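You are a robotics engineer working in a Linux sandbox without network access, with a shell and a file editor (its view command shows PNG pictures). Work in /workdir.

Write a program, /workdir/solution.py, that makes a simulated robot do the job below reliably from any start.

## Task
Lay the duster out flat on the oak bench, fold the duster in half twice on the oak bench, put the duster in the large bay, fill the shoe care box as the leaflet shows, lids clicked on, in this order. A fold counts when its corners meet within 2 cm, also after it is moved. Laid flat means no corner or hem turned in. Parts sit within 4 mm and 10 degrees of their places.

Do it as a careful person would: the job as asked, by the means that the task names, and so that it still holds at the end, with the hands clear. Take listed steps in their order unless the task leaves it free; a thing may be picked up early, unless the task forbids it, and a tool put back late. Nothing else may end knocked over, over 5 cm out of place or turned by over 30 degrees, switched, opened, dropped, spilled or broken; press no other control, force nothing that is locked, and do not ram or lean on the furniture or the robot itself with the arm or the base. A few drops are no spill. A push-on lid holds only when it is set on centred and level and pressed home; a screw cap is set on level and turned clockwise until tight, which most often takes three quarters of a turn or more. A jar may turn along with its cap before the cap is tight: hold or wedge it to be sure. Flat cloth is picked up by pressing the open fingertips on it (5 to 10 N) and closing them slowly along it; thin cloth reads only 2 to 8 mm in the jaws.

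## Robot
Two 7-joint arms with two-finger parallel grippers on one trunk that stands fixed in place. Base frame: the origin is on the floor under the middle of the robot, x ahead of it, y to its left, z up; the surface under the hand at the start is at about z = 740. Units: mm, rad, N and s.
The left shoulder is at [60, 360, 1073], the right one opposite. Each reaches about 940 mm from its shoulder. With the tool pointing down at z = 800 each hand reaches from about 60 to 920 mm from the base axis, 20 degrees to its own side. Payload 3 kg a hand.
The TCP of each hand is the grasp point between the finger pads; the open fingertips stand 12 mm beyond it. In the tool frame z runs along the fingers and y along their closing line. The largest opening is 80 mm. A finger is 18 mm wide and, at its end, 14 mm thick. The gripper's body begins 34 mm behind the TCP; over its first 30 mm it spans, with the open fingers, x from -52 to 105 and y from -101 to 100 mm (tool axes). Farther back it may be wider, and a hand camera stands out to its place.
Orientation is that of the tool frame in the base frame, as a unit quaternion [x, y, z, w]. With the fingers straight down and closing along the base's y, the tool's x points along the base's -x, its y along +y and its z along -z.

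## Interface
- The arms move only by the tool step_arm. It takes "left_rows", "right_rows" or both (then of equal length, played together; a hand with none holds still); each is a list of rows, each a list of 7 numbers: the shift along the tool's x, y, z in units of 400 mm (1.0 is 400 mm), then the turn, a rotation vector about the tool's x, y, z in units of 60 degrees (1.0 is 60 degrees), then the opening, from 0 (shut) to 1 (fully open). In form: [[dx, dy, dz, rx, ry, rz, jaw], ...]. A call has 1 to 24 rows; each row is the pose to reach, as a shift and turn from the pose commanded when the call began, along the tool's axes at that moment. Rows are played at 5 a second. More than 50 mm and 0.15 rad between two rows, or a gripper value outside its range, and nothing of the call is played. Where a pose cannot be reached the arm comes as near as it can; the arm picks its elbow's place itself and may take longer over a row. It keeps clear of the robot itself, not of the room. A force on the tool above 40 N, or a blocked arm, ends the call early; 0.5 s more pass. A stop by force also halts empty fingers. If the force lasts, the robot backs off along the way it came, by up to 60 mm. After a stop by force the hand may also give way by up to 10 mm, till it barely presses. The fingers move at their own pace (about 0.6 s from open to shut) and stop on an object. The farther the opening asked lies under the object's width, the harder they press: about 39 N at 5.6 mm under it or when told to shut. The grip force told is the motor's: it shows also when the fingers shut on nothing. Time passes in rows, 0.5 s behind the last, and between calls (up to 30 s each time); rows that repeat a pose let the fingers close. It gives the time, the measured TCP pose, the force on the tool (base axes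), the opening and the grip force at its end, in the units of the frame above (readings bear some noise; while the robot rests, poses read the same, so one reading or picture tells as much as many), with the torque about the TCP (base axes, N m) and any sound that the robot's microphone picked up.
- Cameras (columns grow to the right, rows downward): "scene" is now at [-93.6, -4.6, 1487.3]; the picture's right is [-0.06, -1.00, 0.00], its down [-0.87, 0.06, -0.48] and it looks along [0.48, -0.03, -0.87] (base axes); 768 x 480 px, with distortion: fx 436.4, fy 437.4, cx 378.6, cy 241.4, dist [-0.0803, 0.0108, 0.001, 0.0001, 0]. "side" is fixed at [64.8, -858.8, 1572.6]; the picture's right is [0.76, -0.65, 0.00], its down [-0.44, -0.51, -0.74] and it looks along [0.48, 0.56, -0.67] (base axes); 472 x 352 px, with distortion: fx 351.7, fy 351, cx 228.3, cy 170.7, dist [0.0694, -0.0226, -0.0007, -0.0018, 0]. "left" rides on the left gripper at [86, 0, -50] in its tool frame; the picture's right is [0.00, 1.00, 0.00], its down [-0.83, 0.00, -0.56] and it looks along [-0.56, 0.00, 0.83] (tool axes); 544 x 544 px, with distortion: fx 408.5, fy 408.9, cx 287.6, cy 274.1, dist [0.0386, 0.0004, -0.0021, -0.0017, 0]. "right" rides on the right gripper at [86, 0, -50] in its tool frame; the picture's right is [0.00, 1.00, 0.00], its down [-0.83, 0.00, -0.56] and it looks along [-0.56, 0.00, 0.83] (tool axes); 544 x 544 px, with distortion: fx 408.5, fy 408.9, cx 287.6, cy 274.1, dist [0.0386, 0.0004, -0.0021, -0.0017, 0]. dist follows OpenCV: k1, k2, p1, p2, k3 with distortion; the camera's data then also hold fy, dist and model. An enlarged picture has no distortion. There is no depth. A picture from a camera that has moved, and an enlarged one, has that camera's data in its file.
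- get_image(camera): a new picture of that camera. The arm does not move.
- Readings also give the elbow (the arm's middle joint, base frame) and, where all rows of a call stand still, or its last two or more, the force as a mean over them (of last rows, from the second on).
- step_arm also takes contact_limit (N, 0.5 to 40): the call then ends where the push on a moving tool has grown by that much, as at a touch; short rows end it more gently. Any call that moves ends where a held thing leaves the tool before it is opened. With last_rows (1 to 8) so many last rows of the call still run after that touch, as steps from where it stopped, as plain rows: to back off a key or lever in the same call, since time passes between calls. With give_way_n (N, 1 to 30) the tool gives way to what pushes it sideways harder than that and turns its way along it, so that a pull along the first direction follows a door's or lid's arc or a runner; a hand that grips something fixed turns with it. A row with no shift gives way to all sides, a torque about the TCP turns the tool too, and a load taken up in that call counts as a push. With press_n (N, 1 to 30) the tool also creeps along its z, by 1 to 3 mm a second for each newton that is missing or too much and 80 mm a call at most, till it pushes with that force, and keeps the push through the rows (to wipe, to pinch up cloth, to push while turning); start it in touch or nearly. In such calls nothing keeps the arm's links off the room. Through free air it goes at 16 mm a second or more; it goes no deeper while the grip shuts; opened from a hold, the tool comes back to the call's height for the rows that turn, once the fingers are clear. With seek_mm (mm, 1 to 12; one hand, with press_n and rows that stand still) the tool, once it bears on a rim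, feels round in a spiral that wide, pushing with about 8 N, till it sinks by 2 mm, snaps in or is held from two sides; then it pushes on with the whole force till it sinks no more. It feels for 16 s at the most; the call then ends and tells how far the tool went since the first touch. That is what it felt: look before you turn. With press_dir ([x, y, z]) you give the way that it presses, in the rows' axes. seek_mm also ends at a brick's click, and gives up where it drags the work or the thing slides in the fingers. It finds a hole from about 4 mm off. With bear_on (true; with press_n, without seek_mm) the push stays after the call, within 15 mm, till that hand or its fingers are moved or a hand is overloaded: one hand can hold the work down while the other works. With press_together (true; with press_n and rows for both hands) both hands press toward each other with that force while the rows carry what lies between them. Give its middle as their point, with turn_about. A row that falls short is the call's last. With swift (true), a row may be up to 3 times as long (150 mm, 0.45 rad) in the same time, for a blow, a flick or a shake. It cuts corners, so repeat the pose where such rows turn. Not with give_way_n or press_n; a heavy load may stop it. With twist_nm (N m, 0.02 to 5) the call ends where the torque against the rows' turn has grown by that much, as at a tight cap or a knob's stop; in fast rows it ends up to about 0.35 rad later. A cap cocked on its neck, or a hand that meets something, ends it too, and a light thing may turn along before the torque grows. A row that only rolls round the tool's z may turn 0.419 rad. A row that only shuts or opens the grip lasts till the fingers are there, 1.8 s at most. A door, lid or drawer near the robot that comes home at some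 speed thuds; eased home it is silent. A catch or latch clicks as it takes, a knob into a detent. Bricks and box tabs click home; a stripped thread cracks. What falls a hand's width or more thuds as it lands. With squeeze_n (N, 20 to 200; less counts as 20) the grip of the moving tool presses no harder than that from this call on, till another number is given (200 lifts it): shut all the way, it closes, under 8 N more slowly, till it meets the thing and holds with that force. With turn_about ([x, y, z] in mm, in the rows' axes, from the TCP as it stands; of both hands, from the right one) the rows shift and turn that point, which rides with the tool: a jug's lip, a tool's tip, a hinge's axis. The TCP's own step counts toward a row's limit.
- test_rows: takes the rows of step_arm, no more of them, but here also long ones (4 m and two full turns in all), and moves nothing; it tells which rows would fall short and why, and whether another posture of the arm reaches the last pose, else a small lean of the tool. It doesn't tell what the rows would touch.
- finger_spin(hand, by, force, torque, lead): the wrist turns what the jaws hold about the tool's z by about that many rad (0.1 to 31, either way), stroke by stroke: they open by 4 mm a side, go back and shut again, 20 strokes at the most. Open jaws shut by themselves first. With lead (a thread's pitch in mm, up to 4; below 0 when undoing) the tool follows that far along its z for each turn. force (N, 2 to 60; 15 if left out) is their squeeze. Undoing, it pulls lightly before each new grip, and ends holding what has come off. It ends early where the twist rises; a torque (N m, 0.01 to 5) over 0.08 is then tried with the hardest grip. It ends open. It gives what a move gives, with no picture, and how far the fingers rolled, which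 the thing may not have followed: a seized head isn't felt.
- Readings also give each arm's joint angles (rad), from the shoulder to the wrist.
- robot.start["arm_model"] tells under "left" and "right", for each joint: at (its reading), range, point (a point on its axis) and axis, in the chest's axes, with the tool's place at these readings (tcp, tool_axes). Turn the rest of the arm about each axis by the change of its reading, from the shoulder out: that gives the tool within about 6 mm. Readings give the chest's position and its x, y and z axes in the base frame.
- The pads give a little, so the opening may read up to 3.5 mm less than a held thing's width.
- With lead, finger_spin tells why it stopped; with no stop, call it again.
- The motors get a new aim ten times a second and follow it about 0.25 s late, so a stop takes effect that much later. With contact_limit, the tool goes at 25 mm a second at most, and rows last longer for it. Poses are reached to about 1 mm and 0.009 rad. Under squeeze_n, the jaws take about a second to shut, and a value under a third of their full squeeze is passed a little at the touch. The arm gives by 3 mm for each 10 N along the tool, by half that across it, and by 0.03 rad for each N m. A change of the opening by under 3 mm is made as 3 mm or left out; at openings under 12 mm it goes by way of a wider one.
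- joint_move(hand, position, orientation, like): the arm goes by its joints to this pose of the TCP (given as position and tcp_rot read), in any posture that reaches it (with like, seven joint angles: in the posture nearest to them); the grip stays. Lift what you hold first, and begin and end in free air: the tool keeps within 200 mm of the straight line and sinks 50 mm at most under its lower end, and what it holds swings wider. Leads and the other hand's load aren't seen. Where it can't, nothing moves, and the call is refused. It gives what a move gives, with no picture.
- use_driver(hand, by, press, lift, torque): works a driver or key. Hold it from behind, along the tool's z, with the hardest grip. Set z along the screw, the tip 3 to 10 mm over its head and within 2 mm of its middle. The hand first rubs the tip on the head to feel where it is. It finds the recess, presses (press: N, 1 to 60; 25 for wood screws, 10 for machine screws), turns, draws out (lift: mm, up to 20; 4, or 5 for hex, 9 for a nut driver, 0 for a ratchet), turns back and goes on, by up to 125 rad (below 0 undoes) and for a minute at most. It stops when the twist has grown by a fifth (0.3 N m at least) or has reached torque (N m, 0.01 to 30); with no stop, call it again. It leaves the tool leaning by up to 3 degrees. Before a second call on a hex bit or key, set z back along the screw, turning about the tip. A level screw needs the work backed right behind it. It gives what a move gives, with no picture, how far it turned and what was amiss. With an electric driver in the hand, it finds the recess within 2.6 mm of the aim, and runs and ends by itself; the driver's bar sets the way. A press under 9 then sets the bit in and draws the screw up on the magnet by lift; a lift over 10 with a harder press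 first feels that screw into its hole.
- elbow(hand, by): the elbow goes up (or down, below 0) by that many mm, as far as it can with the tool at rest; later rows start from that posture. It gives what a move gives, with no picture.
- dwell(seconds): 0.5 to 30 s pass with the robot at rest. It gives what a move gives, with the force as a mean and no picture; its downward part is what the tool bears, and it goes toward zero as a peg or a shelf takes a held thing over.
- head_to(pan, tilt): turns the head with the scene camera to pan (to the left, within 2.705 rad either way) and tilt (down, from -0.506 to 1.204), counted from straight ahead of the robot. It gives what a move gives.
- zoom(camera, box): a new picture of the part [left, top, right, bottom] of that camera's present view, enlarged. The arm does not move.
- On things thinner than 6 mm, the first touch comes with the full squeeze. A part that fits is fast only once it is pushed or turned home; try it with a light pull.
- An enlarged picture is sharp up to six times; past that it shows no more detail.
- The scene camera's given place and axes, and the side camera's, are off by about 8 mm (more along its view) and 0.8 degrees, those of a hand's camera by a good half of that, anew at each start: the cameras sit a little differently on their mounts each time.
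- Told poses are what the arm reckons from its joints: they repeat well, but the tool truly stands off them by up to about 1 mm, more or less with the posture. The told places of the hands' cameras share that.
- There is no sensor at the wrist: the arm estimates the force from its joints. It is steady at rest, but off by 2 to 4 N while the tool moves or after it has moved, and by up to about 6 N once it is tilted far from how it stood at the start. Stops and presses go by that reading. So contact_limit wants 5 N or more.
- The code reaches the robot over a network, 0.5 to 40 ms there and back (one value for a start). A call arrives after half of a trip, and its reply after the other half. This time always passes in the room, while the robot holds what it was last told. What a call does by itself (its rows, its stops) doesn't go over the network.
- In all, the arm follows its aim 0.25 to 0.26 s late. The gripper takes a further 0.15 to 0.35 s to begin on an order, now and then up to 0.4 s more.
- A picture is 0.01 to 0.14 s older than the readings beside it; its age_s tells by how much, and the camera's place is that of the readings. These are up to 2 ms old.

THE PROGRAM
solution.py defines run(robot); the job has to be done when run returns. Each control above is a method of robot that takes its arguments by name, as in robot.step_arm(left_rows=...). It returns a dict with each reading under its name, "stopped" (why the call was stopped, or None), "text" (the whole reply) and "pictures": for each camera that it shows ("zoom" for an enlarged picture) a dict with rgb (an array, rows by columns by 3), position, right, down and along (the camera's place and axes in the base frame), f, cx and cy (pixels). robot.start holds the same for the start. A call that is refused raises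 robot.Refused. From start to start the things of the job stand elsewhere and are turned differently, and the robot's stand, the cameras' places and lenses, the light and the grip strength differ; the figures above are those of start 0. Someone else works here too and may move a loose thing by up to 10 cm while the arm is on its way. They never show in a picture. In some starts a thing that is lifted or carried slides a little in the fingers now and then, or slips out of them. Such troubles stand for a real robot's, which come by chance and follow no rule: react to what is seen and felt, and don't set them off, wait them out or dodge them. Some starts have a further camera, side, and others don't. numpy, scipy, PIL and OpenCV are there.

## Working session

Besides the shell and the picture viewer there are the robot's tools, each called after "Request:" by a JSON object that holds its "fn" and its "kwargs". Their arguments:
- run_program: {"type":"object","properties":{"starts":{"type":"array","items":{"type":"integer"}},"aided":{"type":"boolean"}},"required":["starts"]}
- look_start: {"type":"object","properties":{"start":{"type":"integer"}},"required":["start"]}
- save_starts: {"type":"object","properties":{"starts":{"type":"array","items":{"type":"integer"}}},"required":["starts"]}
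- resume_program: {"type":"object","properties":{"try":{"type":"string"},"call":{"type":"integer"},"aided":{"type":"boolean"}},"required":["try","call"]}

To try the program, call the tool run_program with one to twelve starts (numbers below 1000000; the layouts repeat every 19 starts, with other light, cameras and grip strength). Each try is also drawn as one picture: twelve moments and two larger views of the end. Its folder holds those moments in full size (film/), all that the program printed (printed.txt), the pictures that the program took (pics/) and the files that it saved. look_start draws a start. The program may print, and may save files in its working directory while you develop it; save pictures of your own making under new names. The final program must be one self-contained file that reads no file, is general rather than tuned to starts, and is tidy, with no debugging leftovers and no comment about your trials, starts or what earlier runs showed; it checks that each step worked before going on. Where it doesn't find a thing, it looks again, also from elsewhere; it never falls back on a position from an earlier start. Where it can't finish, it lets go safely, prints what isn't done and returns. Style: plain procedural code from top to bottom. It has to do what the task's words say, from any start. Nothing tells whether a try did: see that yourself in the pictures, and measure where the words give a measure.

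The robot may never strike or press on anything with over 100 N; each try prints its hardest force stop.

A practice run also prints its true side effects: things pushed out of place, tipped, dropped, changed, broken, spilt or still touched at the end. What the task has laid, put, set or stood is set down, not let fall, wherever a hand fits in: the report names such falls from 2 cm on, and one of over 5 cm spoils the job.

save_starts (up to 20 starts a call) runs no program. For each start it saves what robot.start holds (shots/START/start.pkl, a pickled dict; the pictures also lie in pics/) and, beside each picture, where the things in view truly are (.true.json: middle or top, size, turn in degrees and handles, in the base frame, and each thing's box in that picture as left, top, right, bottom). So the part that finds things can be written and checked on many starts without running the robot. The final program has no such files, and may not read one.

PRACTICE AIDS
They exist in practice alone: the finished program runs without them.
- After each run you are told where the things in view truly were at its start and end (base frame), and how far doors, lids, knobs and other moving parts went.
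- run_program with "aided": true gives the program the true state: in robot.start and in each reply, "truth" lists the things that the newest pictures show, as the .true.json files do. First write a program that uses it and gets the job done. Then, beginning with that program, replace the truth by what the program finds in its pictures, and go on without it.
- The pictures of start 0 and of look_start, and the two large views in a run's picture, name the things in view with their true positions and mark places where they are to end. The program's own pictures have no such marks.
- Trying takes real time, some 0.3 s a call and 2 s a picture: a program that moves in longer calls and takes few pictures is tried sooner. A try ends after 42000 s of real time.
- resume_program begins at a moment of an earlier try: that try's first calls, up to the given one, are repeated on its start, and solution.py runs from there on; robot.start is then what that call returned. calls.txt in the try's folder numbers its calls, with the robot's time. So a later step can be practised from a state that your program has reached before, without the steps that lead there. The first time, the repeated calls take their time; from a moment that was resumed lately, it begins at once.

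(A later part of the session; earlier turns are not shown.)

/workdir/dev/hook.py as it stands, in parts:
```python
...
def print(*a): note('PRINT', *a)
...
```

```bash
cd /workdir && cat > tmp/f6.py <<'E'
import re,glob,sys,numpy as np
rows=[]
for run in sys.argv[1:]:
  for d in sorted(glob.glob(f'runs/{run}_start*')):
    t=open(d+'/log.txt').read()
    h=re.search(r'hang \[(.*)\]',t)
    if not h: continue
    f=re.findall(r'FOLD1 L(\[.*?\]) R(\[.*?\])',t[:h.start()])
    H={k:eval(v) for k,v in re.findall(r'([TB23])(\[.*?\])',h.group(1))}
    s=re.search(r'SPREAD (\d+)/(\d+)(\[\[.*?\]\]) z(\d+)',t[h.end():])
    if not f or not s or len(H)<4: continue
    L,R=map(eval,f[-1]); S=eval(s.group(3)); rows.append((L[0]+R[0],d[-3:],L,R,H,s.group(1),S,s.group(4)))
for a,k,L,R,H,sp,S,z in sorted(rows,key=lambda r:r[0]):
    rel=lambda n:'%s(%d,%d,%d)'%(n,H['3'][2]-H[n][2],H[n][1]-H['3'][1],H[n][0]-H['3'][0])
    print(k,'L%d,%d,%d R%d,%d,%d'%(*L,*R),'| hang z3',H['3'][2],rel('T'),rel('B'),rel('2'),'|',sp,str(S).replace(' ',''),z)
E
python3 tmp/f6.py 066 067 068
```

```text
442 L-9,2,14 R-10,4,1 | hang z3 42 T(-17,8,-13) B(-17,-9,26) 2(-5,3,15) | 30 [[-25,-8,0],[-2,-2,4],[3,4,1]] 741
461 L-8,0,14 R-11,2,0 | hang z3 54 T(-15,2,-16) B(0,8,12) 2(3,16,6) | 30 [[-16,-8,0],[10,5,0],[8,9,0]] 741
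446 L-2,8,10 R-8,11,5 | hang z3 36 T(-14,14,-12) B(-26,-12,22) 2(-8,-4,17) | 22 [[-15,6,-1],[-17,-13,5],[-3,-7,-1]] 742
476 L-5,3,13 R-5,-2,1 | hang z3 38 T(-16,3,-19) B(-9,-2,15) 2(-3,5,5) | 26 [[-20,-9,0],[-1,0,2],[2,4,1]] 741
444 L-2,6,9 R-6,6,4 | hang z3 38 T(-10,2,-13) B(-13,-5,31) 2(-6,-2,16) | 15 [[-14,-6,0],[-2,-1,7],[-1,-1,2]] 741
449 L1,7,12 R-6,3,3 | hang z3 47 T(-4,14,-5) B(-10,-14,41) 2(-6,-8,28) | 18 [[-10,3,-2],[-2,-13,1],[-2,-9,-2]] 743
459 L3,5,13 R-8,14,3 | hang z3 41 T(-12,5,-22) B(-5,2,18) 2(-1,7,3) | 23 [[-14,-9,0],[3,2,11],[3,6,1]] 741
490 L-1,6,13 R-4,0,1 | hang z3 36 T(-16,6,-12) B(-11,0,27) 2(-4,9,16) | 15 [[-14,6,0],[-6,-6,3],[-2,1,2]] 741
437 L2,10,12 R-6,7,4 | hang z3 27 T(-15,6,-13) B(-23,-8,25) 2(-2,5,6) | 23 [[-19,-3,0],[-9,-5,6],[3,2,1]] 741
456 L-3,7,12 R-1,-2,1 | hang z3 42 T(-17,8,-20) B(-13,-1,11) 2(0,10,3) | 23 [[-17,-8,-1],[-5,0,2],[2,6,1]] 742
462 L-1,7,12 R-3,4,5 | hang z3 39 T(-7,10,-19) B(-12,-2,20) 2(0,8,6) | 17 [[-10,-5,-1],[-4,-1,8],[3,5,1]] 742
471 L-1,4,13 R-3,-3,1 | hang z3 30 T(-14,-2,-17) B(-13,-9,20) 2(0,7,6) | 21 [[-14,-10,0],[-6,-6,2],[2,4,2]] 741
475 L-1,8,11 R-3,1,1 | hang z3 36 T(-18,2,-25) B(-20,-10,21) 2(-14,0,-2) | 20 [[-18,-8,0],[-8,-5,3],[-6,-1,1]] 741
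482 L-2,6,11 R-2,-2,1 | hang z3 38 T(-13,7,-12) B(-17,1,31) 2(-12,9,10) | 15 [[-15,-1,-1],[-5,-3,3],[-7,0,2]] 742
438 L1,7,12 R-4,-1,1 | hang z3 33 T(-11,4,-12) B(-10,-4,18) 2(0,7,7) | 16 [[-12,-5,-1],[-1,-4,2],[2,2,1]] 742
477 L0,11,12 R-1,11,5 | hang z3 47 T(-11,17,-15) B(0,13,42) 2(4,4,32) | 25 [[-11,15,0],[10,7,5],[7,-2,1]] 741
439 L3,6,16 R-3,-1,1 | hang z3 34 T(-9,7,-9) B(-15,-5,25) 2(-15,0,20) | 13 [[-12,-4,-1],[-2,-2,3],[-6,-1,2]] 742
452 L3,9,13 R-3,6,4 | hang z3 43 T(-7,11,-16) B(-6,3,15) 2(2,7,3) | 12 [[-7,-1,0],[-1,2,7],[4,4,1]] 741
458 L2,10,12 R-2,0,1 | hang z3 36 T(-4,13,-19) B(-8,2,11) 2(-5,8,3) | 14 [[-13,0,-1],[0,-7,1],[0,-3,0]] 742
460 L3,8,12 R-3,0,2 | hang z3 43 T(-3,10,-11) B(-7,-1,19) 2(2,7,8) | 13 [[-4,1,-1],[6,4,3],[8,5,2]] 742
443 L3,7,12 R-2,-1,1 | hang z3 45 T(-1,9,-15) B(-10,2,15) 2(0,9,9) | 10 [[-4,0,-2],[1,4,2],[4,6,1]] 743
463 L1,6,12 R0,-5,0 | hang z3 41 T(-6,5,-15) B(-15,-6,22) 2(1,13,7) | 21 [[-11,-6,-2],[-6,-3,1],[3,9,1]] 743
486 L2,10,12 R-1,-2,1 | hang z3 33 T(-15,-1,-21) B(-23,-13,14) 2(-19,-9,8) | 21 [[-18,-10,-1],[-11,-10,2],[-11,-8,0]] 742
465 L3,13,15 R0,2,2 | hang z3 46 T(-2,14,-15) B(-7,5,23) 2(2,10,16) | 14 [[-6,2,-1],[3,8,4],[6,9,2]] 742
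479 L3,11,14 R2,-3,0 | hang z3 47 T(-2,14,-20) B(-2,2,21) 2(25,16,14) | 34 [[-1,2,-1],[9,-4,1],[31,13,-1]] 742
480 L4,13,13 R1,-1,1 | hang z3 44 T(-6,10,-9) B(-10,0,23) 2(3,11,9) | 14 [[-7,3,-1],[-3,2,3],[6,7,3]] 742
484 L5,12,12 R0,0,5 | hang z3 41 T(-2,12,-10) B(-11,-7,25) 2(-1,3,8) | 12 [[-6,2,-1],[-5,-4,8],[2,2,1]] 742
487 L3,12,12 R2,1,2 | hang z3 46 T(2,13,-14) B(-15,-3,15) 2(-2,4,3) | 7 [[-1,3,-2],[-3,-2,2],[2,0,2]] 743
468 L7,13,13 R1,1,2 | hang z3 41 T(-3,8,-16) B(-18,-10,24) 2(1,3,9) | 14 [[-6,-2,-1],[-8,-8,5],[3,0,1]] 742
457 L6,9,12 R5,-10,0 | hang z3 37 T(-7,3,-17) B(-8,0,17) 2(1,13,4) | 19 [[-9,-4,-2],[-2,0,1],[4,9,1]] 743
478 L3,27,13 R10,6,5 | hang z3 45 T(-5,28,-18) B(-1,24,46) 2(13,19,35) | 29 [[2,27,0],[14,24,8],[24,15,1]] 741
441 L9,-4,-16 R8,-2,-13 | hang z3 55 T(2,1,-21) B(24,1,-37) 2(6,0,-41) | 30 [[1,2,-20],[18,7,-22],[0,-3,-22]] 763
```

```bash
cd /workdir; wc -l src/*.py dev/hook.py dev/y1.py; cat dev/y1.py; cat dev/build.sh; cat src/d_work.py
```

```text
  207 src/a_core.py
  144 src/b_see.py
  386 src/c_find.py
  165 src/d_outline.py
  391 src/d_work.py
  303 src/e_parts.py
   40 src/f_run.py
  107 dev/hook.py
    1 dev/y1.py
 1744 total
STARTS = [475, 476, 477, 478, 479, 480, 481, 482, 484, 486, 487, 490]
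#!/bin/bash
# usage: dev/build.sh [extra experiment file]
cd /workdir; cat src/[a-z]_*.py dev/hook.py $@ > solution.py; python3 -m py_compile solution.py && echo built


# ---------------------------------------------------------------- handling the duster

def has_cloth(hand):
    return now.jaw[hand] == 0 and opening(hand) > 0.6


def carry(ways, step=45.0):
    """A move with cloth in the hands."""
    go(ways, step)
    if any(not has_cloth(hand) or np.linalg.norm(position(hand) - way[-1][0]) > 15 for hand, way in ways.items()):
        raise Stuck('the duster slipped or caught')


def rolled(turn, way, degrees):
    """The rotation with the finger on the side of a bearing lowered."""
    return Rot.from_rotvec(np.radians(degrees) * unit(way + 90)) * turn


def drawn_back(p, turn):
    """The rotation, tipped so that the wrist stays clear of the trunk."""
    return Rot.from_rotvec([0, np.arcsin(np.clip((380 - p[0]) / 210, 0, 0.65)), 0]) * turn


def touch_down(grips, jaw, height):
    travel({hand: [(at(p, BENCH + 60), leaned(hand, p, turn), jaw)] for hand, (p, turn) in grips.items()})
    go({hand: [(at(p, BENCH + height), None, None)] for hand, (p, _) in grips.items()}, step=25)
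    if any(position(hand)[2] > BENCH + height + 12 for hand in grips):
        raise Stuck('something is in the way of the fingers')


def let_fall(hands, jaw, lift=100):
    """Opens the fingers on the bench and draws back."""
    play({hand: [(position(hand) - lift * t * now.turn[hand].apply(UP), now.turn[hand], jaw) for t in (0, 0, 0.2, 0.6, 1)]
          for hand in hands})


def leave_cloth():
    """Lowers what the hands still hold of the duster onto the bench and lets go."""
    for hand in filter(has_cloth, HANDS):
        p = position(hand)
        move(hand, [max(p[0], now.edge + 200), p[1], p[2]], now.turn[hand], step=25)
        move(hand, at(position(hand), BENCH + 30), facing(heading_of(hand)), step=25)
    let_fall(HANDS, 40)


def pinched(hands, least=0.6):
    """Whether all these hands have cloth of a thickness; if not, they let go again."""
    if any(now.reading[hand + '_gripper_force'] < 25 for hand in hands):
        stay(hands, 2, 0, squeeze_n=60)
    note('pinched', [(hand, position(hand), opening(hand)) for hand in hands])
    if all(least < opening(hand) < 14 for hand in hands):
        if rise(hands, 4) or all(map(has_cloth, hands)) and rise(hands, 4):
            return True
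    let_fall(hands, 40)
    return False


def pinch(grips, jaw=40, height=16, press=7):
    """Presses the open fingertips on the cloth and closes them along it."""
    touch_down(grips, jaw, height)
    play({hand: [(position(hand), now.turn[hand], wide) for wide in [jaw] * (height - 13) + [0]] for hand in grips},
         press_n=press, squeeze_n=60)
    return pinched(list(grips))


def work_place():
    """The middle of the far hem of a duster that is spread between the box and the tray."""
    right, left = placed(BOX_RIM[:, :3], now.box)[:, 1].max() + 165, now.tray[:, 1].min() - 170
    x = min(now.edge + 305, max(660, now.edge + 285), now.leaflet[0] - 100)
    return np.array([x, min(max(40, right), left), BENCH])


def raised_tip(hand, first, tip):
    """A tip of the outline in a first picture, found again by a hand's camera and placed at its true height."""
    pic = picture(hand)
    note_keep(hand[0], pic)
    rim = outline(pic, tip.at, 110)
    best, least = tip, 12.0
    for other in tips(rim) if rim is not None else []:
        slopes = [(view['at'] - t.at) / (view['at'][2] - t.at[2]) for view, t in ((first, tip), (pic, other))]
        gap, closing = other.at - tip.at, slopes[0] - slopes[1]
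        height = np.clip(gap @ closing / (closing @ closing + 0.02), 0, 25)
        miss = np.linalg.norm(gap - height * closing)
        if miss < least and abs(wrap(other.inward - tip.inward)) < 40:
            other.at = other.at + height * slopes[1]
            other.inward += wrap(tip.inward - other.inward) / 2
            best, least = other, miss
    note_corner('tip %s %s' % (_fmt([least, best.inward, *best.hems]), _fmt([tip.flaw, tip.inward])), best.at)
    return best


def take_corner(hand, way, across):
    """Pinches the corner that sticks out farthest along a bearing: across its first hem, or else by its point."""
    for deeper in (0, 0, 2, 3):
        pic, rim = look_at_duster()
        found = [tip for tip in tips(rim) if tip.flaw < 6] or tips(rim)
        if not found:
            break
        tip = max(found, key=lambda tip: tip.at @ unit(way) - 5 * tip.flaw)
        turn = leaned(hand, tip.at, facing(tip.inward + (-45 if across else 90)))
        travel({hand: [(at(tip.at, BENCH + 160), turn, 40)]})
        travel({hand: [(at(tip.at, BENCH + 105), None, None)]})
        tip = raised_tip(hand, pic, tip)
        if across:
            heading = tip.hems[0] - 8
            if pinch({hand: (tip.at + 14 * unit(heading) + (11 + deeper) * unit(heading + 90), facing(heading))}):
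                return
        elif pinch({hand: (tip.at + (11 + deeper) * unit(tip.inward), facing(tip.inward + 90))}):
            return
        park(hand)
    raise Stuck('no corner of the duster could be picked up')


def lay_out(headings):
    """Hangs the duster from two corners, pulls their hem taut and draws it over the bench's edge onto the bench."""
    far, y, _ = work_place()

    def held_at(x, half, z):
        return {hand: (p, drawn_back(p, facing(headings[hand])), None)
                for hand in HANDS for p in [np.array([x, y + SIDE[hand] * half, BENCH + z])]}

    x = now.edge + 130
    carry(together({hand: (position(hand) + 120 * UP, None, None) for hand in HANDS},
                   held_at(x, 92, 355), held_at(x, 107, 355)), 38)
    go(together(held_at(x, 146, 355)), step=10, contact_limit=7)
    half = apart(position('left'), position('right')) / 2 - 3
    note('span', 2 * half + 6)
    way = [(now.edge - 25, 355), (now.edge - 25, 245), (now.edge + 30, 160), (now.edge + 110, 90), (far - 60, 55), (far, 22)]
    carry(together(*(held_at(x, half, z) for x, z in way)), 32)
    let_fall(HANDS, 36)
    now.duster = np.array([far - 135, y, BENCH])


def smooth_corner(hand, way):
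    """Presses down the ridge that a hand has left beneath it in a hem which faces along a bearing."""
    p, out = at(position(hand), BENCH), unit(way)
    go({hand: [(p + 11 * out + z * UP, None, 0) for z in (50, 30)]})
    go({hand: [(p + 5 * out + 24 * UP, None, None), (p + out + 14 * UP, None, None)]}, step=4)
    stay([hand], 3, press_n=6)
    move(hand, p + 110 * UP, jaw=60)


def spread_duster():
    """Lays the duster out flat and gives its outline."""
    for _ in range(4):
        try:
            take_corner('left', -45, across=False)
            p = position('left')
            carry({'left': [(p + 70 * UP, None, None), (at(p + [30, 155, 0], BENCH + 110), facing(-70), None)]}, 35)
            take_corner('right', -105, across=True)
            lay_out({'left': 68, 'right': 65})
            smooth_corner('right', -25)
        except Stuck as trouble:
            note('trouble', trouble)
            leave_cloth()
        park(*HANDS)
        flat = folded_as(DUSTER, DUSTER, 2)
        if flat is not None:
            return flat
    raise Stuck('the duster does not lie flat')


def stroke_out(hand, other, p, way):
    """Strokes the curl that a grip at p has left in the hem flat toward a bearing, while the other hand pins both layers."""
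    ahead, inward = unit(way), way - 90 * SIDE[hand]
    pin = p + 152 * unit(inward) - 55 * ahead
    ways = {other: [(at(position(other), BENCH + 65), None, None), (at(pin, BENCH + 65), facing(inward + 180, 10), 60)]}
    if apart(position(hand), p) > 60:
        ways[hand] = [(at(position(hand), BENCH + 65), None, None), (at(p - 2 * ahead, BENCH + 65), facing(inward), 36)]
    travel(ways)
    go({one: [(at(way[-1][0], BENCH + 19), None, None)] for one, way in ways.items()}, step=25)
    stay([other], 4, press_n=8, bear_on=True)
    note('pin', other, position(other)[2], force(other)[2])
    move(hand, at(p + 54 * ahead - 3 * unit(inward), BENCH + 18), step=10)
    stay([hand], 4, press_n=7)


def take_near_hem(flat):
    """Pinches the two near corners across their hem; gives the outline as it was and the bearing of the far hem."""
    for deeper in (0, 1, 2):
        near_right, _, _, near_left = flat.corners
        way = bearing(near_left - near_right) - 90
        corners, inward = {'left': near_left, 'right': near_right}, {hand: way - 90 * SIDE[hand] for hand in HANDS}
        turns = {hand: facing(inward[hand], -(10 + 7 * deeper) * (apart(p, SHOULDER[hand]) < 300)) for hand, p in corners.items()}
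        try:
            travel({hand: [(at(p + 25 * unit(way), BENCH + 140), turns[hand], 40)] for hand, p in corners.items()})
            corners = {hand: corner_seen(hand, p, (way, inward[hand])) for hand, p in corners.items()}
            if all(p is not None for p in corners.values()) and pinch(
                    {hand: (p + (12 + deeper) * unit(way) + 15 * unit(inward[hand]), turns[hand]) for hand, p in corners.items()}):
                return flat, way
        except Stuck as trouble:
            note('trouble', trouble)
            rise(HANDS, 60)
        park(*HANDS)
        flat = folded_as(DUSTER, DUSTER, 4) or flat
    raise Stuck("the duster's hem could not be picked up")


def fold_forward(flat):
    """Folds the near half onto the far one and gives the strip's outline."""
    flat, way = take_near_hem(flat)
    start, ahead = {hand: position(hand) for hand in HANDS}, unit(way)

    def arc(corners, shares, half):
        middle, across = (corners['left'] + corners['right']) / 2, unit(bearing(corners['left'] - corners['right']))
        ends = {hand: middle + (SIDE[hand] * half + 3) * across - 30 * unit(bearing(across) - 90) for hand in HANDS}
        return {hand: [(at(start[hand] * (1 - t) + end * t, BENCH + 15 + 6 * t + 105 * abs(np.sin(np.pi * t)) ** 0.9),
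                        facing(way - 90 * SIDE[hand]) if t > 0.3 else None, None) for t in shares] for hand, end in ends.items()}

    # The pinch has drawn the whole duster nearer, so its far corners are looked at again on the way.
    half = apart(*start.values()) / 2
    corners = {'left': flat.corners[2] - 17 * ahead, 'right': flat.corners[1] - 17 * ahead}
    carry(arc(corners, np.arange(1, 14) / 16, half + 1.5))
    for hand, p in corners.items():
        seen = corner_seen(hand, p, (way + 180, way - 90 * SIDE[hand]), 3, 35)
        note('guess', hand, None if seen is None else p - seen)
        corners[hand] = p if seen is None or apart(p, seen) > 25 else seen
    carry(arc(corners, np.arange(14, 17) / 16, half - 0.5))

    grips = {hand: position(hand) for hand in HANDS}
    stay(HANDS, 2, 36)
    go({hand: [(grips[hand] + 28 * ahead - UP, None, None)] for hand in HANDS}, step=10)
    note_fold('open', 'left', grips['left']); note_fold('open', 'right', grips['right'])
    stroke_out('left', 'right', grips['left'], way)
    stroke_out('right', 'left', grips['right'], way)
    park(*HANDS)
    now.duster = now.duster + 55 * ahead
    strip = folded_as(DUSTER / 2 - 2, DUSTER, 5)
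    if strip is None:
        raise Stuck('the first fold is not even')
    return strip


def slide_duster(shape, goal, heading, turn):
    """Slides and turns the folded duster on the bench under the right hand's fingertips."""
    travel({'right': [(at(shape.middle, BENCH + 110), facing(heading), 80)]})
    move('right', at(shape.middle, BENCH + 23), step=30)
    stay(['right'], 5, press_n=7)
    note('slide from', position('right')[2], force('right')[2], turn)
    p, rows = position('right'), min(20, int(max(abs(turn) / 6, apart(shape.middle, goal) / 18)) + 2)
    play({'right': [(p + at(goal - shape.middle, 0) * t, facing(heading + turn * min(1, t / 0.85)), 80)
                    for t in np.linspace(0, 1, rows + 1)]}, press_n=7)
    rise(['right'], 70)
    park('right')
    now.duster = goal


def turn_strip(strip):
    """Turns the strip so that it points away from the robot, with its fold on the left, where both hands have room."""
    off, heading, goal = strip.yaw + 90, 175, work_place() - [125, 0, 0]
    for _ in range(4):
        slide_duster(strip, goal, heading, -off)
        strip = folded_as(DUSTER, DUSTER / 2 - 2, 5)
        if strip is None:
            raise Stuck('the first fold has come apart')
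        off, heading, goal[1] = strip.yaw, strip.yaw + 90, max(goal[1], -75)
        if abs(off) < 8 and abs(strip.middle[0] - goal[0]) < 40 and abs(strip.middle[1] - goal[1]) < 15 + 25 * (goal[1] > -50):
            break
    return strip


def fold_middle(strip):
    """Lifts the strip by its middle, so that its halves hang together, and draws them over the bench's edge onto it."""
    note('M', 'true-est', (np.mean(true_things('duster')[0]['own_corners'], 0) - strip.middle)[0])
    way, width = strip.yaw, strip.sides[1::2].mean()
    middle = strip.middle + (width / 2 - 72) * unit(way - 90)
    touch_down({hand: (middle + 52.5 * unit(way + 90 * SIDE[hand]), facing(way - 90 * SIDE[hand], 10)) for hand in HANDS}, 80, 19)

    # The fingers raise a tall pleat while they press, and shut on it only when they are off the bench.
    stay(HANDS, 6, press_n=8)
    note('pressing', [(position(hand)[2], force(hand)[2]) for hand in HANDS])
    play({hand: [(position(hand), now.turn[hand], jaw) for jaw in (80, 13)] for hand in HANDS}, press_n=8, squeeze_n=60)
    go({hand: [(at(position(hand), BENCH + 28), None, max(13, opening(hand)))] for hand in HANDS})
    stay(HANDS, 2, 0, squeeze_n=60)
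    if not pinched(HANDS):
        raise Stuck("the duster's middle could not be picked up")
    half = apart(position('left'), position('right')) / 2
    x, y, _ = (position('left') + position('right')) / 2

    def held_at(x, y, z, way=0.0):
        return {hand: (p, drawn_back(p, facing(way - 90 * SIDE[hand], 10)), None)
                for hand in HANDS for p in [at([x, y, 0] + half * unit(way + 90 * SIDE[hand]), BENCH + z)]}

    lane = max(y, -75)
    carry(together(held_at(x, y, 90, way), held_at(x, y, 175, way), held_at(now.edge - 28, lane, 175)), 25)
    note_hand('right', 'hang'); note([opening(hand) for hand in HANDS])
    way = ((-28, 95), (0, 78), (60, 65), (185, 45), (220, 28))
    carry(together(*(held_at(now.edge + x, lane, z) for x, z in way)), 18)
    let_fall(HANDS, 36)
    go({hand: [(position(hand) + [0, 30 * SIDE[hand], 40], None, 80)] for hand in HANDS})
    park(*HANDS)
    now.duster = np.array([now.edge + 175, lane, BENCH])
    return packet_seen(180)


def fold_twice(flat):
    """Folds the flat duster in four and gives its outline; after a mishap it is laid out flat again."""
    for _ in range(2):
        try:
            return fold_middle(turn_strip(fold_forward(flat)))
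        except Stuck as trouble:
            note('trouble', trouble)
            leave_cloth()
            park(*HANDS)
            flat = spread_duster()
    return fold_middle(turn_strip(fold_forward(flat)))


def packet_seen(yaw):
    packet = folded_as(DUSTER / 2, DUSTER / 2 + 2, 8, yaw)
    if packet is None:
        raise Stuck('the duster does not lie folded in four')
    return packet


def beside_bay(packet, distance):
    """Slides the folded duster to a distance from the bay's middle, its fold toward it; gives its outline there."""
    for _ in range(4):
        bay, yaw = placed(BAY, now.box)[0], now.box[3] + 90
        way = next((way for way in yaw + np.arange(20) if (bay + distance * unit(way))[0] + 76 * np.abs(unit(way)).sum()
                    < now.leaflet[0] - 12), yaw + 20)
        if apart(packet.middle, bay + distance * unit(way)) < 14 and abs(way - packet.yaw) < 7:
            break
        slide_duster(packet, bay + distance * unit(way), 25 - (way - packet.yaw) / 2, way - packet.yaw)
        packet = packet_seen(way)
    return packet


def take_by_fold(packet):
    """Pinches the crest of the second fold: the inner finger stays on the cloth while the outer one comes to it."""
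    crest, way = (packet.corners[0] + packet.corners[3]) / 2, packet.yaw
    for inner, press in ((20, 6 * (variant() % 2)), (21, 6), (27, 7)):
        travel({'right': [(at(crest, BENCH + 120), facing(way - 90), 30)]})
        pic = picture('right')
        note_keep('r', pic)
        rim = outline(pic, crest, 110, 8, strict=True)
        line = None if rim is None else hem(rim, crest, way + 90, -45, 45, 30)
        if line is None:
            break
        note('spine', crossing(line, (crest, unit(way))) - crest, bearing(line[1]) - way - 90)
        crest = crossing(line, (crest, unit(way)))
        turn, steps = rolled(facing(way - 90), way + 180, 3.5), np.linspace(inner + 8, 13, 4)
        touch_down({'right': (crest + (inner - steps[0] / 2) * unit(way), turn)}, steps[0], 17)
        options = dict(press_n=press) if press else {}
        if press:
            stay(['right'], 4, **options)
        p = position('right')
        note('on crest', p[2], force('right')[2], press)
        rows = [(p + (steps[0] - shift) / 2 * unit(way), now.turn['right'], jaw)
                for shift, jaw in zip(np.repeat(steps, 2)[1:], np.repeat(steps, 2)[2:])]
        play({'right': rows + [(p + (steps[0] - 6) / 2 * unit(way), now.turn['right'], 13)]}, squeeze_n=60, **options)
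        stay(['right'], 2, 0, squeeze_n=60)
        if pinched(['right'], 1.4):
            note_hand('right', 'crest')
            return True
    park('right')
    return False


def draw_into_bay(packet):
    """Draws the folded duster, held by its fold, over the wall of the large bay and lays it inside."""
    def over_bay(y, z, share):
        way = now.box[3] + 90 + share * (packet.yaw - now.box[3] - 90)
        return at(placed(BAY, now.box)[0] + y * unit(way), BENCH + z), facing(way - 90), None

    go({'right': [(at(position('right') - 10 * unit(packet.yaw), BENCH + 50), facing(packet.yaw - 90), None),
                  over_bay(105, 75, 1)]}, 22)
    if has_cloth('right') and place_seen(picture('right'), now.box) is None:
        now.box = max((now.box, 0.3), spot_box(close_up(now.box, 260), now.box, 220), key=lambda found: found[1])[0]
        note('box moved', now.box)
    if has_cloth('right'):
        go({'right': [over_bay(*point) for point in ((50, 75, 1), (5, 57, 0.7), (-46, 41, 0.3), (-66, 29, 0))]}, 22)
    note('drawn', opening('right'), from_box(position('right')) - BAY)
    let_fall(['right'], 30)
    park('right')


def stow_duster(packet):
    """Puts the folded duster in the large bay."""
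    for _ in range(4):
        packet = beside_bay(packet, 222)
        if take_by_fold(packet):
            draw_into_bay(packet)
            _dev.yaw = now.box[3] + 90
            find_box()
            if duster_in_bay():
                return
        packet = packet_seen(packet.yaw)
    raise Stuck('the duster does not go into the bay')
```

```bash
cd /workdir; cat src/a_core.py; cat src/f_run.py
```

```text
"""Folds the duster, lays it in the shoe care box and fills the box as its leaflet shows.

Lengths are in mm in the robot's base frame, angles in degrees. A thing's pose is (x, y, z, yaw).
A hand's heading is the way it faces: its camera is behind, and its fingers close across that way.
"""
from types import SimpleNamespace

import cv2
import numpy as np
from scipy import ndimage
from scipy.optimize import least_squares
from scipy.spatial.transform import Rotation as Rot

BENCH = 740.0
HANDS = ('left', 'right')
SIDE = {'left': 1, 'right': -1}
SHOULDER = {'left': np.array([60.0, 360.0, 1073.0]), 'right': np.array([60.0, -360.0, 1073.0])}
DOWN = Rot.from_quat([0, 1, 0, 0])
UP = np.array([0.0, 0.0, 1.0])
COLOURS = ('black', 'brown', 'cream')

now = SimpleNamespace()  # the robot, its last readings and what has been found so far


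class Stuck(Exception):
    """A step that could not be done."""


# ---------------------------------------------------------------- geometry

def unit(degrees):
    return np.array([np.cos(np.radians(degrees)), np.sin(np.radians(degrees)), 0.0])


def bearing(v):
    return float(np.degrees(np.arctan2(v[1], v[0])))


def wrap(degrees, centre=0.0, span=360.0):
    return (degrees - centre + span / 2) % span - span / 2 + centre


def at(p, z):
    return np.array([p[0], p[1], z], float)


def apart(p, q):
    """Distance as seen from above."""
    return float(np.hypot(p[0] - q[0], p[1] - q[1]))


def facing(heading, pitch=0.0):
    """Tool pointing down; a positive pitch swings the fingers forward."""
    return Rot.from_euler('ZY', [heading, -pitch], degrees=True) * DOWN


def placed(points, poses, shift=1):
    """Points of a thing's own frame in the base frame, for one pose or many."""
    poses = np.asarray(poses, float)[..., None, :]
    c, s = np.cos(np.radians(poses[..., 3])), np.sin(np.radians(poses[..., 3]))
    x, y, z = np.atleast_2d(np.asarray(points, float)).T
    return np.stack([c * x - s * y, s * x + c * y, z + 0 * c], -1) + shift * poses[..., :3]


def grid(pose, reach, steps):
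    axes = [c + np.arange(-round(r / s), round(r / s) + 1) * s for c, r, s in zip(pose, reach, steps)]
    return np.stack(np.meshgrid(*axes, indexing='ij'), -1)


# ---------------------------------------------------------------- moving

def position(hand):
    return np.array(now.reading[hand + '_position'], float)


def rotation(hand):
    return Rot.from_quat(now.reading[hand + '_tcp_rot'])


def opening(hand):
    return now.reading[hand + '_opening']


def force(hand):
    return np.array(now.reading[hand + '_contact_force'], float)


def split(hand, turn):
    """A tool's rotation as its lean and its heading, the heading counted within the wrist's range."""
    turn = turn * DOWN.inv()
    x, y, z, w = turn.as_quat()
    heading = np.radians(wrap(np.degrees(2 * np.arctan2(z, w)), -50 * SIDE[hand]))
    return np.r_[(turn * Rot.from_rotvec(-heading * UP)).as_rotvec()[:2], heading]


def heading_of(hand):
    return float(np.degrees(split(hand, now.turn[hand])[2]))


def joined(v):
    return Rot.from_rotvec([v[0], v[1], 0]) * Rot.from_rotvec(v[2] * UP) * DOWN


def play(paths, **options):
    """Plays each hand's list of (position, rotation, opening); tells whether all of it was played."""
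    for i in range(0, len(next(iter(paths.values()))), 24):
        rows = {}
        for hand, path in paths.items():
            back = now.turn[hand].inv()
            rows[hand + '_rows'] = [
                [*(back.apply(p - position(hand)) / 400).tolist(),
                 *((back * turn).as_rotvec() / np.radians(60)).tolist(), float(np.clip(jaw / 80, 0, 1))]
                for p, turn, jaw in path[i:i + 24]]
        now.reading = now.robot.step_arm(**rows, **options)
        whole = not now.reading['stopped'] and 'out of reach' not in now.reading['text']
        for hand, path in paths.items():
            p, turn, now.jaw[hand] = path[i:i + 24][-1]
            astray = (rotation(hand).inv() * turn).magnitude() > (0.06 if 'press_n' in options else 0.02)
            now.turn[hand] = turn if whole and not astray else rotation(hand)
            if (astray or np.linalg.norm(position(hand) - p) > 6) and not options: note('  miss', hand, position(hand) - p, (rotation(hand).inv() * turn).magnitude())
        if not whole:
            return False
    return True


def go(ways, step=45.0, **options):
    """Takes hands together through waypoints (position, rotation, opening); None keeps what was before."""
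    paths = {hand: [] for hand in ways}
    last = {hand: (position(hand), now.turn[hand], now.jaw[hand]) for hand in ways}
    for stage in zip(*ways.values()):
        goal = {hand: tuple(old if new is None else new for old, new in zip(last[hand], point))
                for hand, point in zip(ways, stage)}
        begin, end = ({hand: np.r_[pose[hand][0], split(hand, pose[hand][1])] for hand in ways} for pose in (last, goal))
        rows = 1 + int(max(max(np.linalg.norm(d[:3]) / step, np.linalg.norm(d[3:]) / 0.14)
                           for d in (end[hand] - begin[hand] for hand in ways)))
        for hand in ways:
            paths[hand] += [(v[:3], joined(v[3:]), goal[hand][2]) for v in np.linspace(begin[hand], end[hand], rows + 1)[1:]]
        last = goal
    return play(paths, **options)


def together(*stages):
    """Stages, each with a waypoint for every hand, as the hands' ways."""
    return {hand: [stage[hand] for stage in stages] for hand in stages[0]}


def move(hand, p=None, turn=None, jaw=None, **options):
    return go({hand: [(p, turn, jaw)]}, **options)


def stay(hands, rows, jaw=None, **options):
    """Keeps hands where they are for some rows."""
    return play({hand: [(position(hand), now.turn[hand], now.jaw[hand] if jaw is None else jaw)] * rows
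                 for hand in hands}, **options)


def rise(hands, by, jaw=None):
    return go({hand: [(position(hand) + by * UP, None, jaw)] for hand in hands})


def untwist(hand, p=None, turn=None):
    """Takes an arm to a pose, or leaves its hand where it is, in the posture with the elbow on top."""
    p, turn = position(hand) if p is None else p, now.turn[hand] if turn is None else turn
    like = [0, 0, 0, 2.2, 0, 1, float(split(hand, turn)[2])]
    try:
        now.reading = now.robot.joint_move(hand=hand, position=np.asarray(p, float).tolist(),
                                           orientation=turn.as_quat().tolist(), like=like)
    except now.robot.Refused as refusal:
        note('refused', refusal)
        return False
    now.turn[hand] = turn if (rotation(hand).inv() * turn).magnitude() < 0.02 else rotation(hand)
    note('untwisted', hand, now.reading[hand + '_joint angles'])
    return True


def arrives(hand, p, turn, jaw):
    """Moves a hand and tells whether it has got to the pose, or nearly."""
    return move(hand, p, turn, jaw) or np.linalg.norm(position(hand) - p) < 15 and (rotation(hand).inv() * turn).magnitude() < 0.05


def travel(ways, step=45.0):
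    """A move through free air that has to arrive; an arm that falls short goes on alone."""
    if go(ways, step):
        return
    if now.reading['stopped'] and 'left the tool' not in now.reading['text']:
        raise Stuck('a hand ran into something')
    for hand, way in ways.items():
        p, turn, jaw = (next((point[i] for point in way[::-1] if point[i] is not None), None) for i in range(3))
        p, turn = position(hand) if p is None else p, now.turn[hand] if turn is None else turn
        if not arrives(hand, p, turn, jaw) and not (untwist(hand) and arrives(hand, p, turn, jaw)):
            raise Stuck('the %s hand does not get where it should' % hand)


def leaned(hand, p, turn):
    """The rotation, tipped as far as the arm needs it to reach a place far from its shoulder."""
    way = at(np.subtract(p, SHOULDER[hand]), 0)
    out = np.arcsin(np.clip((np.linalg.norm(way) - 784) / 200, 0, 0.5))
    return Rot.from_rotvec(np.cross(way, UP) / np.linalg.norm(way) * out) * turn


def park(*hands):
    """Lifts hands and draws them aside, out of the head camera's view of the bench."""
    travel({hand: [(at(position(hand), max(position(hand)[2], BENCH + 150)), None, None),
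                   ([520, 380 * SIDE[hand], BENCH + 340], facing(0), None)] for hand in hands})
    for hand in hands:
        if abs(now.reading[hand + '_joint angles'][2]) > 0.3:
            untwist(hand)


# ---------------------------------------------------------------- the job

def get_bearings():
    for pan, tilt in ((0.0, 0.9), (0.08, 0.85), (-0.08, 0.95)):
        now.mount = {camera: np.zeros(6) for camera in (*HANDS, 'scene')}
        try:
            return survey(pan, tilt)
        except Stuck as trouble:
            note('survey', trouble)
            last = trouble
    raise last


def run(robot):
    now.robot, now.reading, now.leaflet, now.stowed, now.sideways = robot, robot.start, None, [], []
    now.turn, now.jaw = {hand: rotation(hand) for hand in HANDS}, {hand: opening(hand) for hand in HANDS}
    names = [(kind, colour) for kind in ('tin', 'lid') for colour in COLOURS]
    names += [('brush', 'brown'), ('dauber', 'cream'), ('dauber', 'black')]
    left_to_do = ['laying the duster flat', 'folding it', 'putting it in the bay'] + ['the %s %s' % name[::-1] for name in names]
    try:
        get_bearings()
        note('edge', now.edge, now.leaflet, work_place(), 'VARIANT', variant()); note_save()
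        flat = spread_duster()
        left_to_do.pop(0); note_save()
        packet = fold_twice(flat)
        left_to_do.pop(0); note_save()
        stow_duster(packet)
        left_to_do.pop(0); note_save()
        for name in names:
            note('=====', name)
            fill(name)
            left_to_do.pop(0); note_save()
        left_to_do += ['the %s %s' % name[::-1] for name in out_of_place(names[3:])]
        left_to_do += [] if duster_in_bay() else ['putting the duster in the bay']
    except (Stuck, robot.Refused) as trouble:
        print('Stopped:', trouble)
    stand_clear()
    print('Not done: ' + ', '.join(left_to_do) if left_to_do else 'All done.')
```

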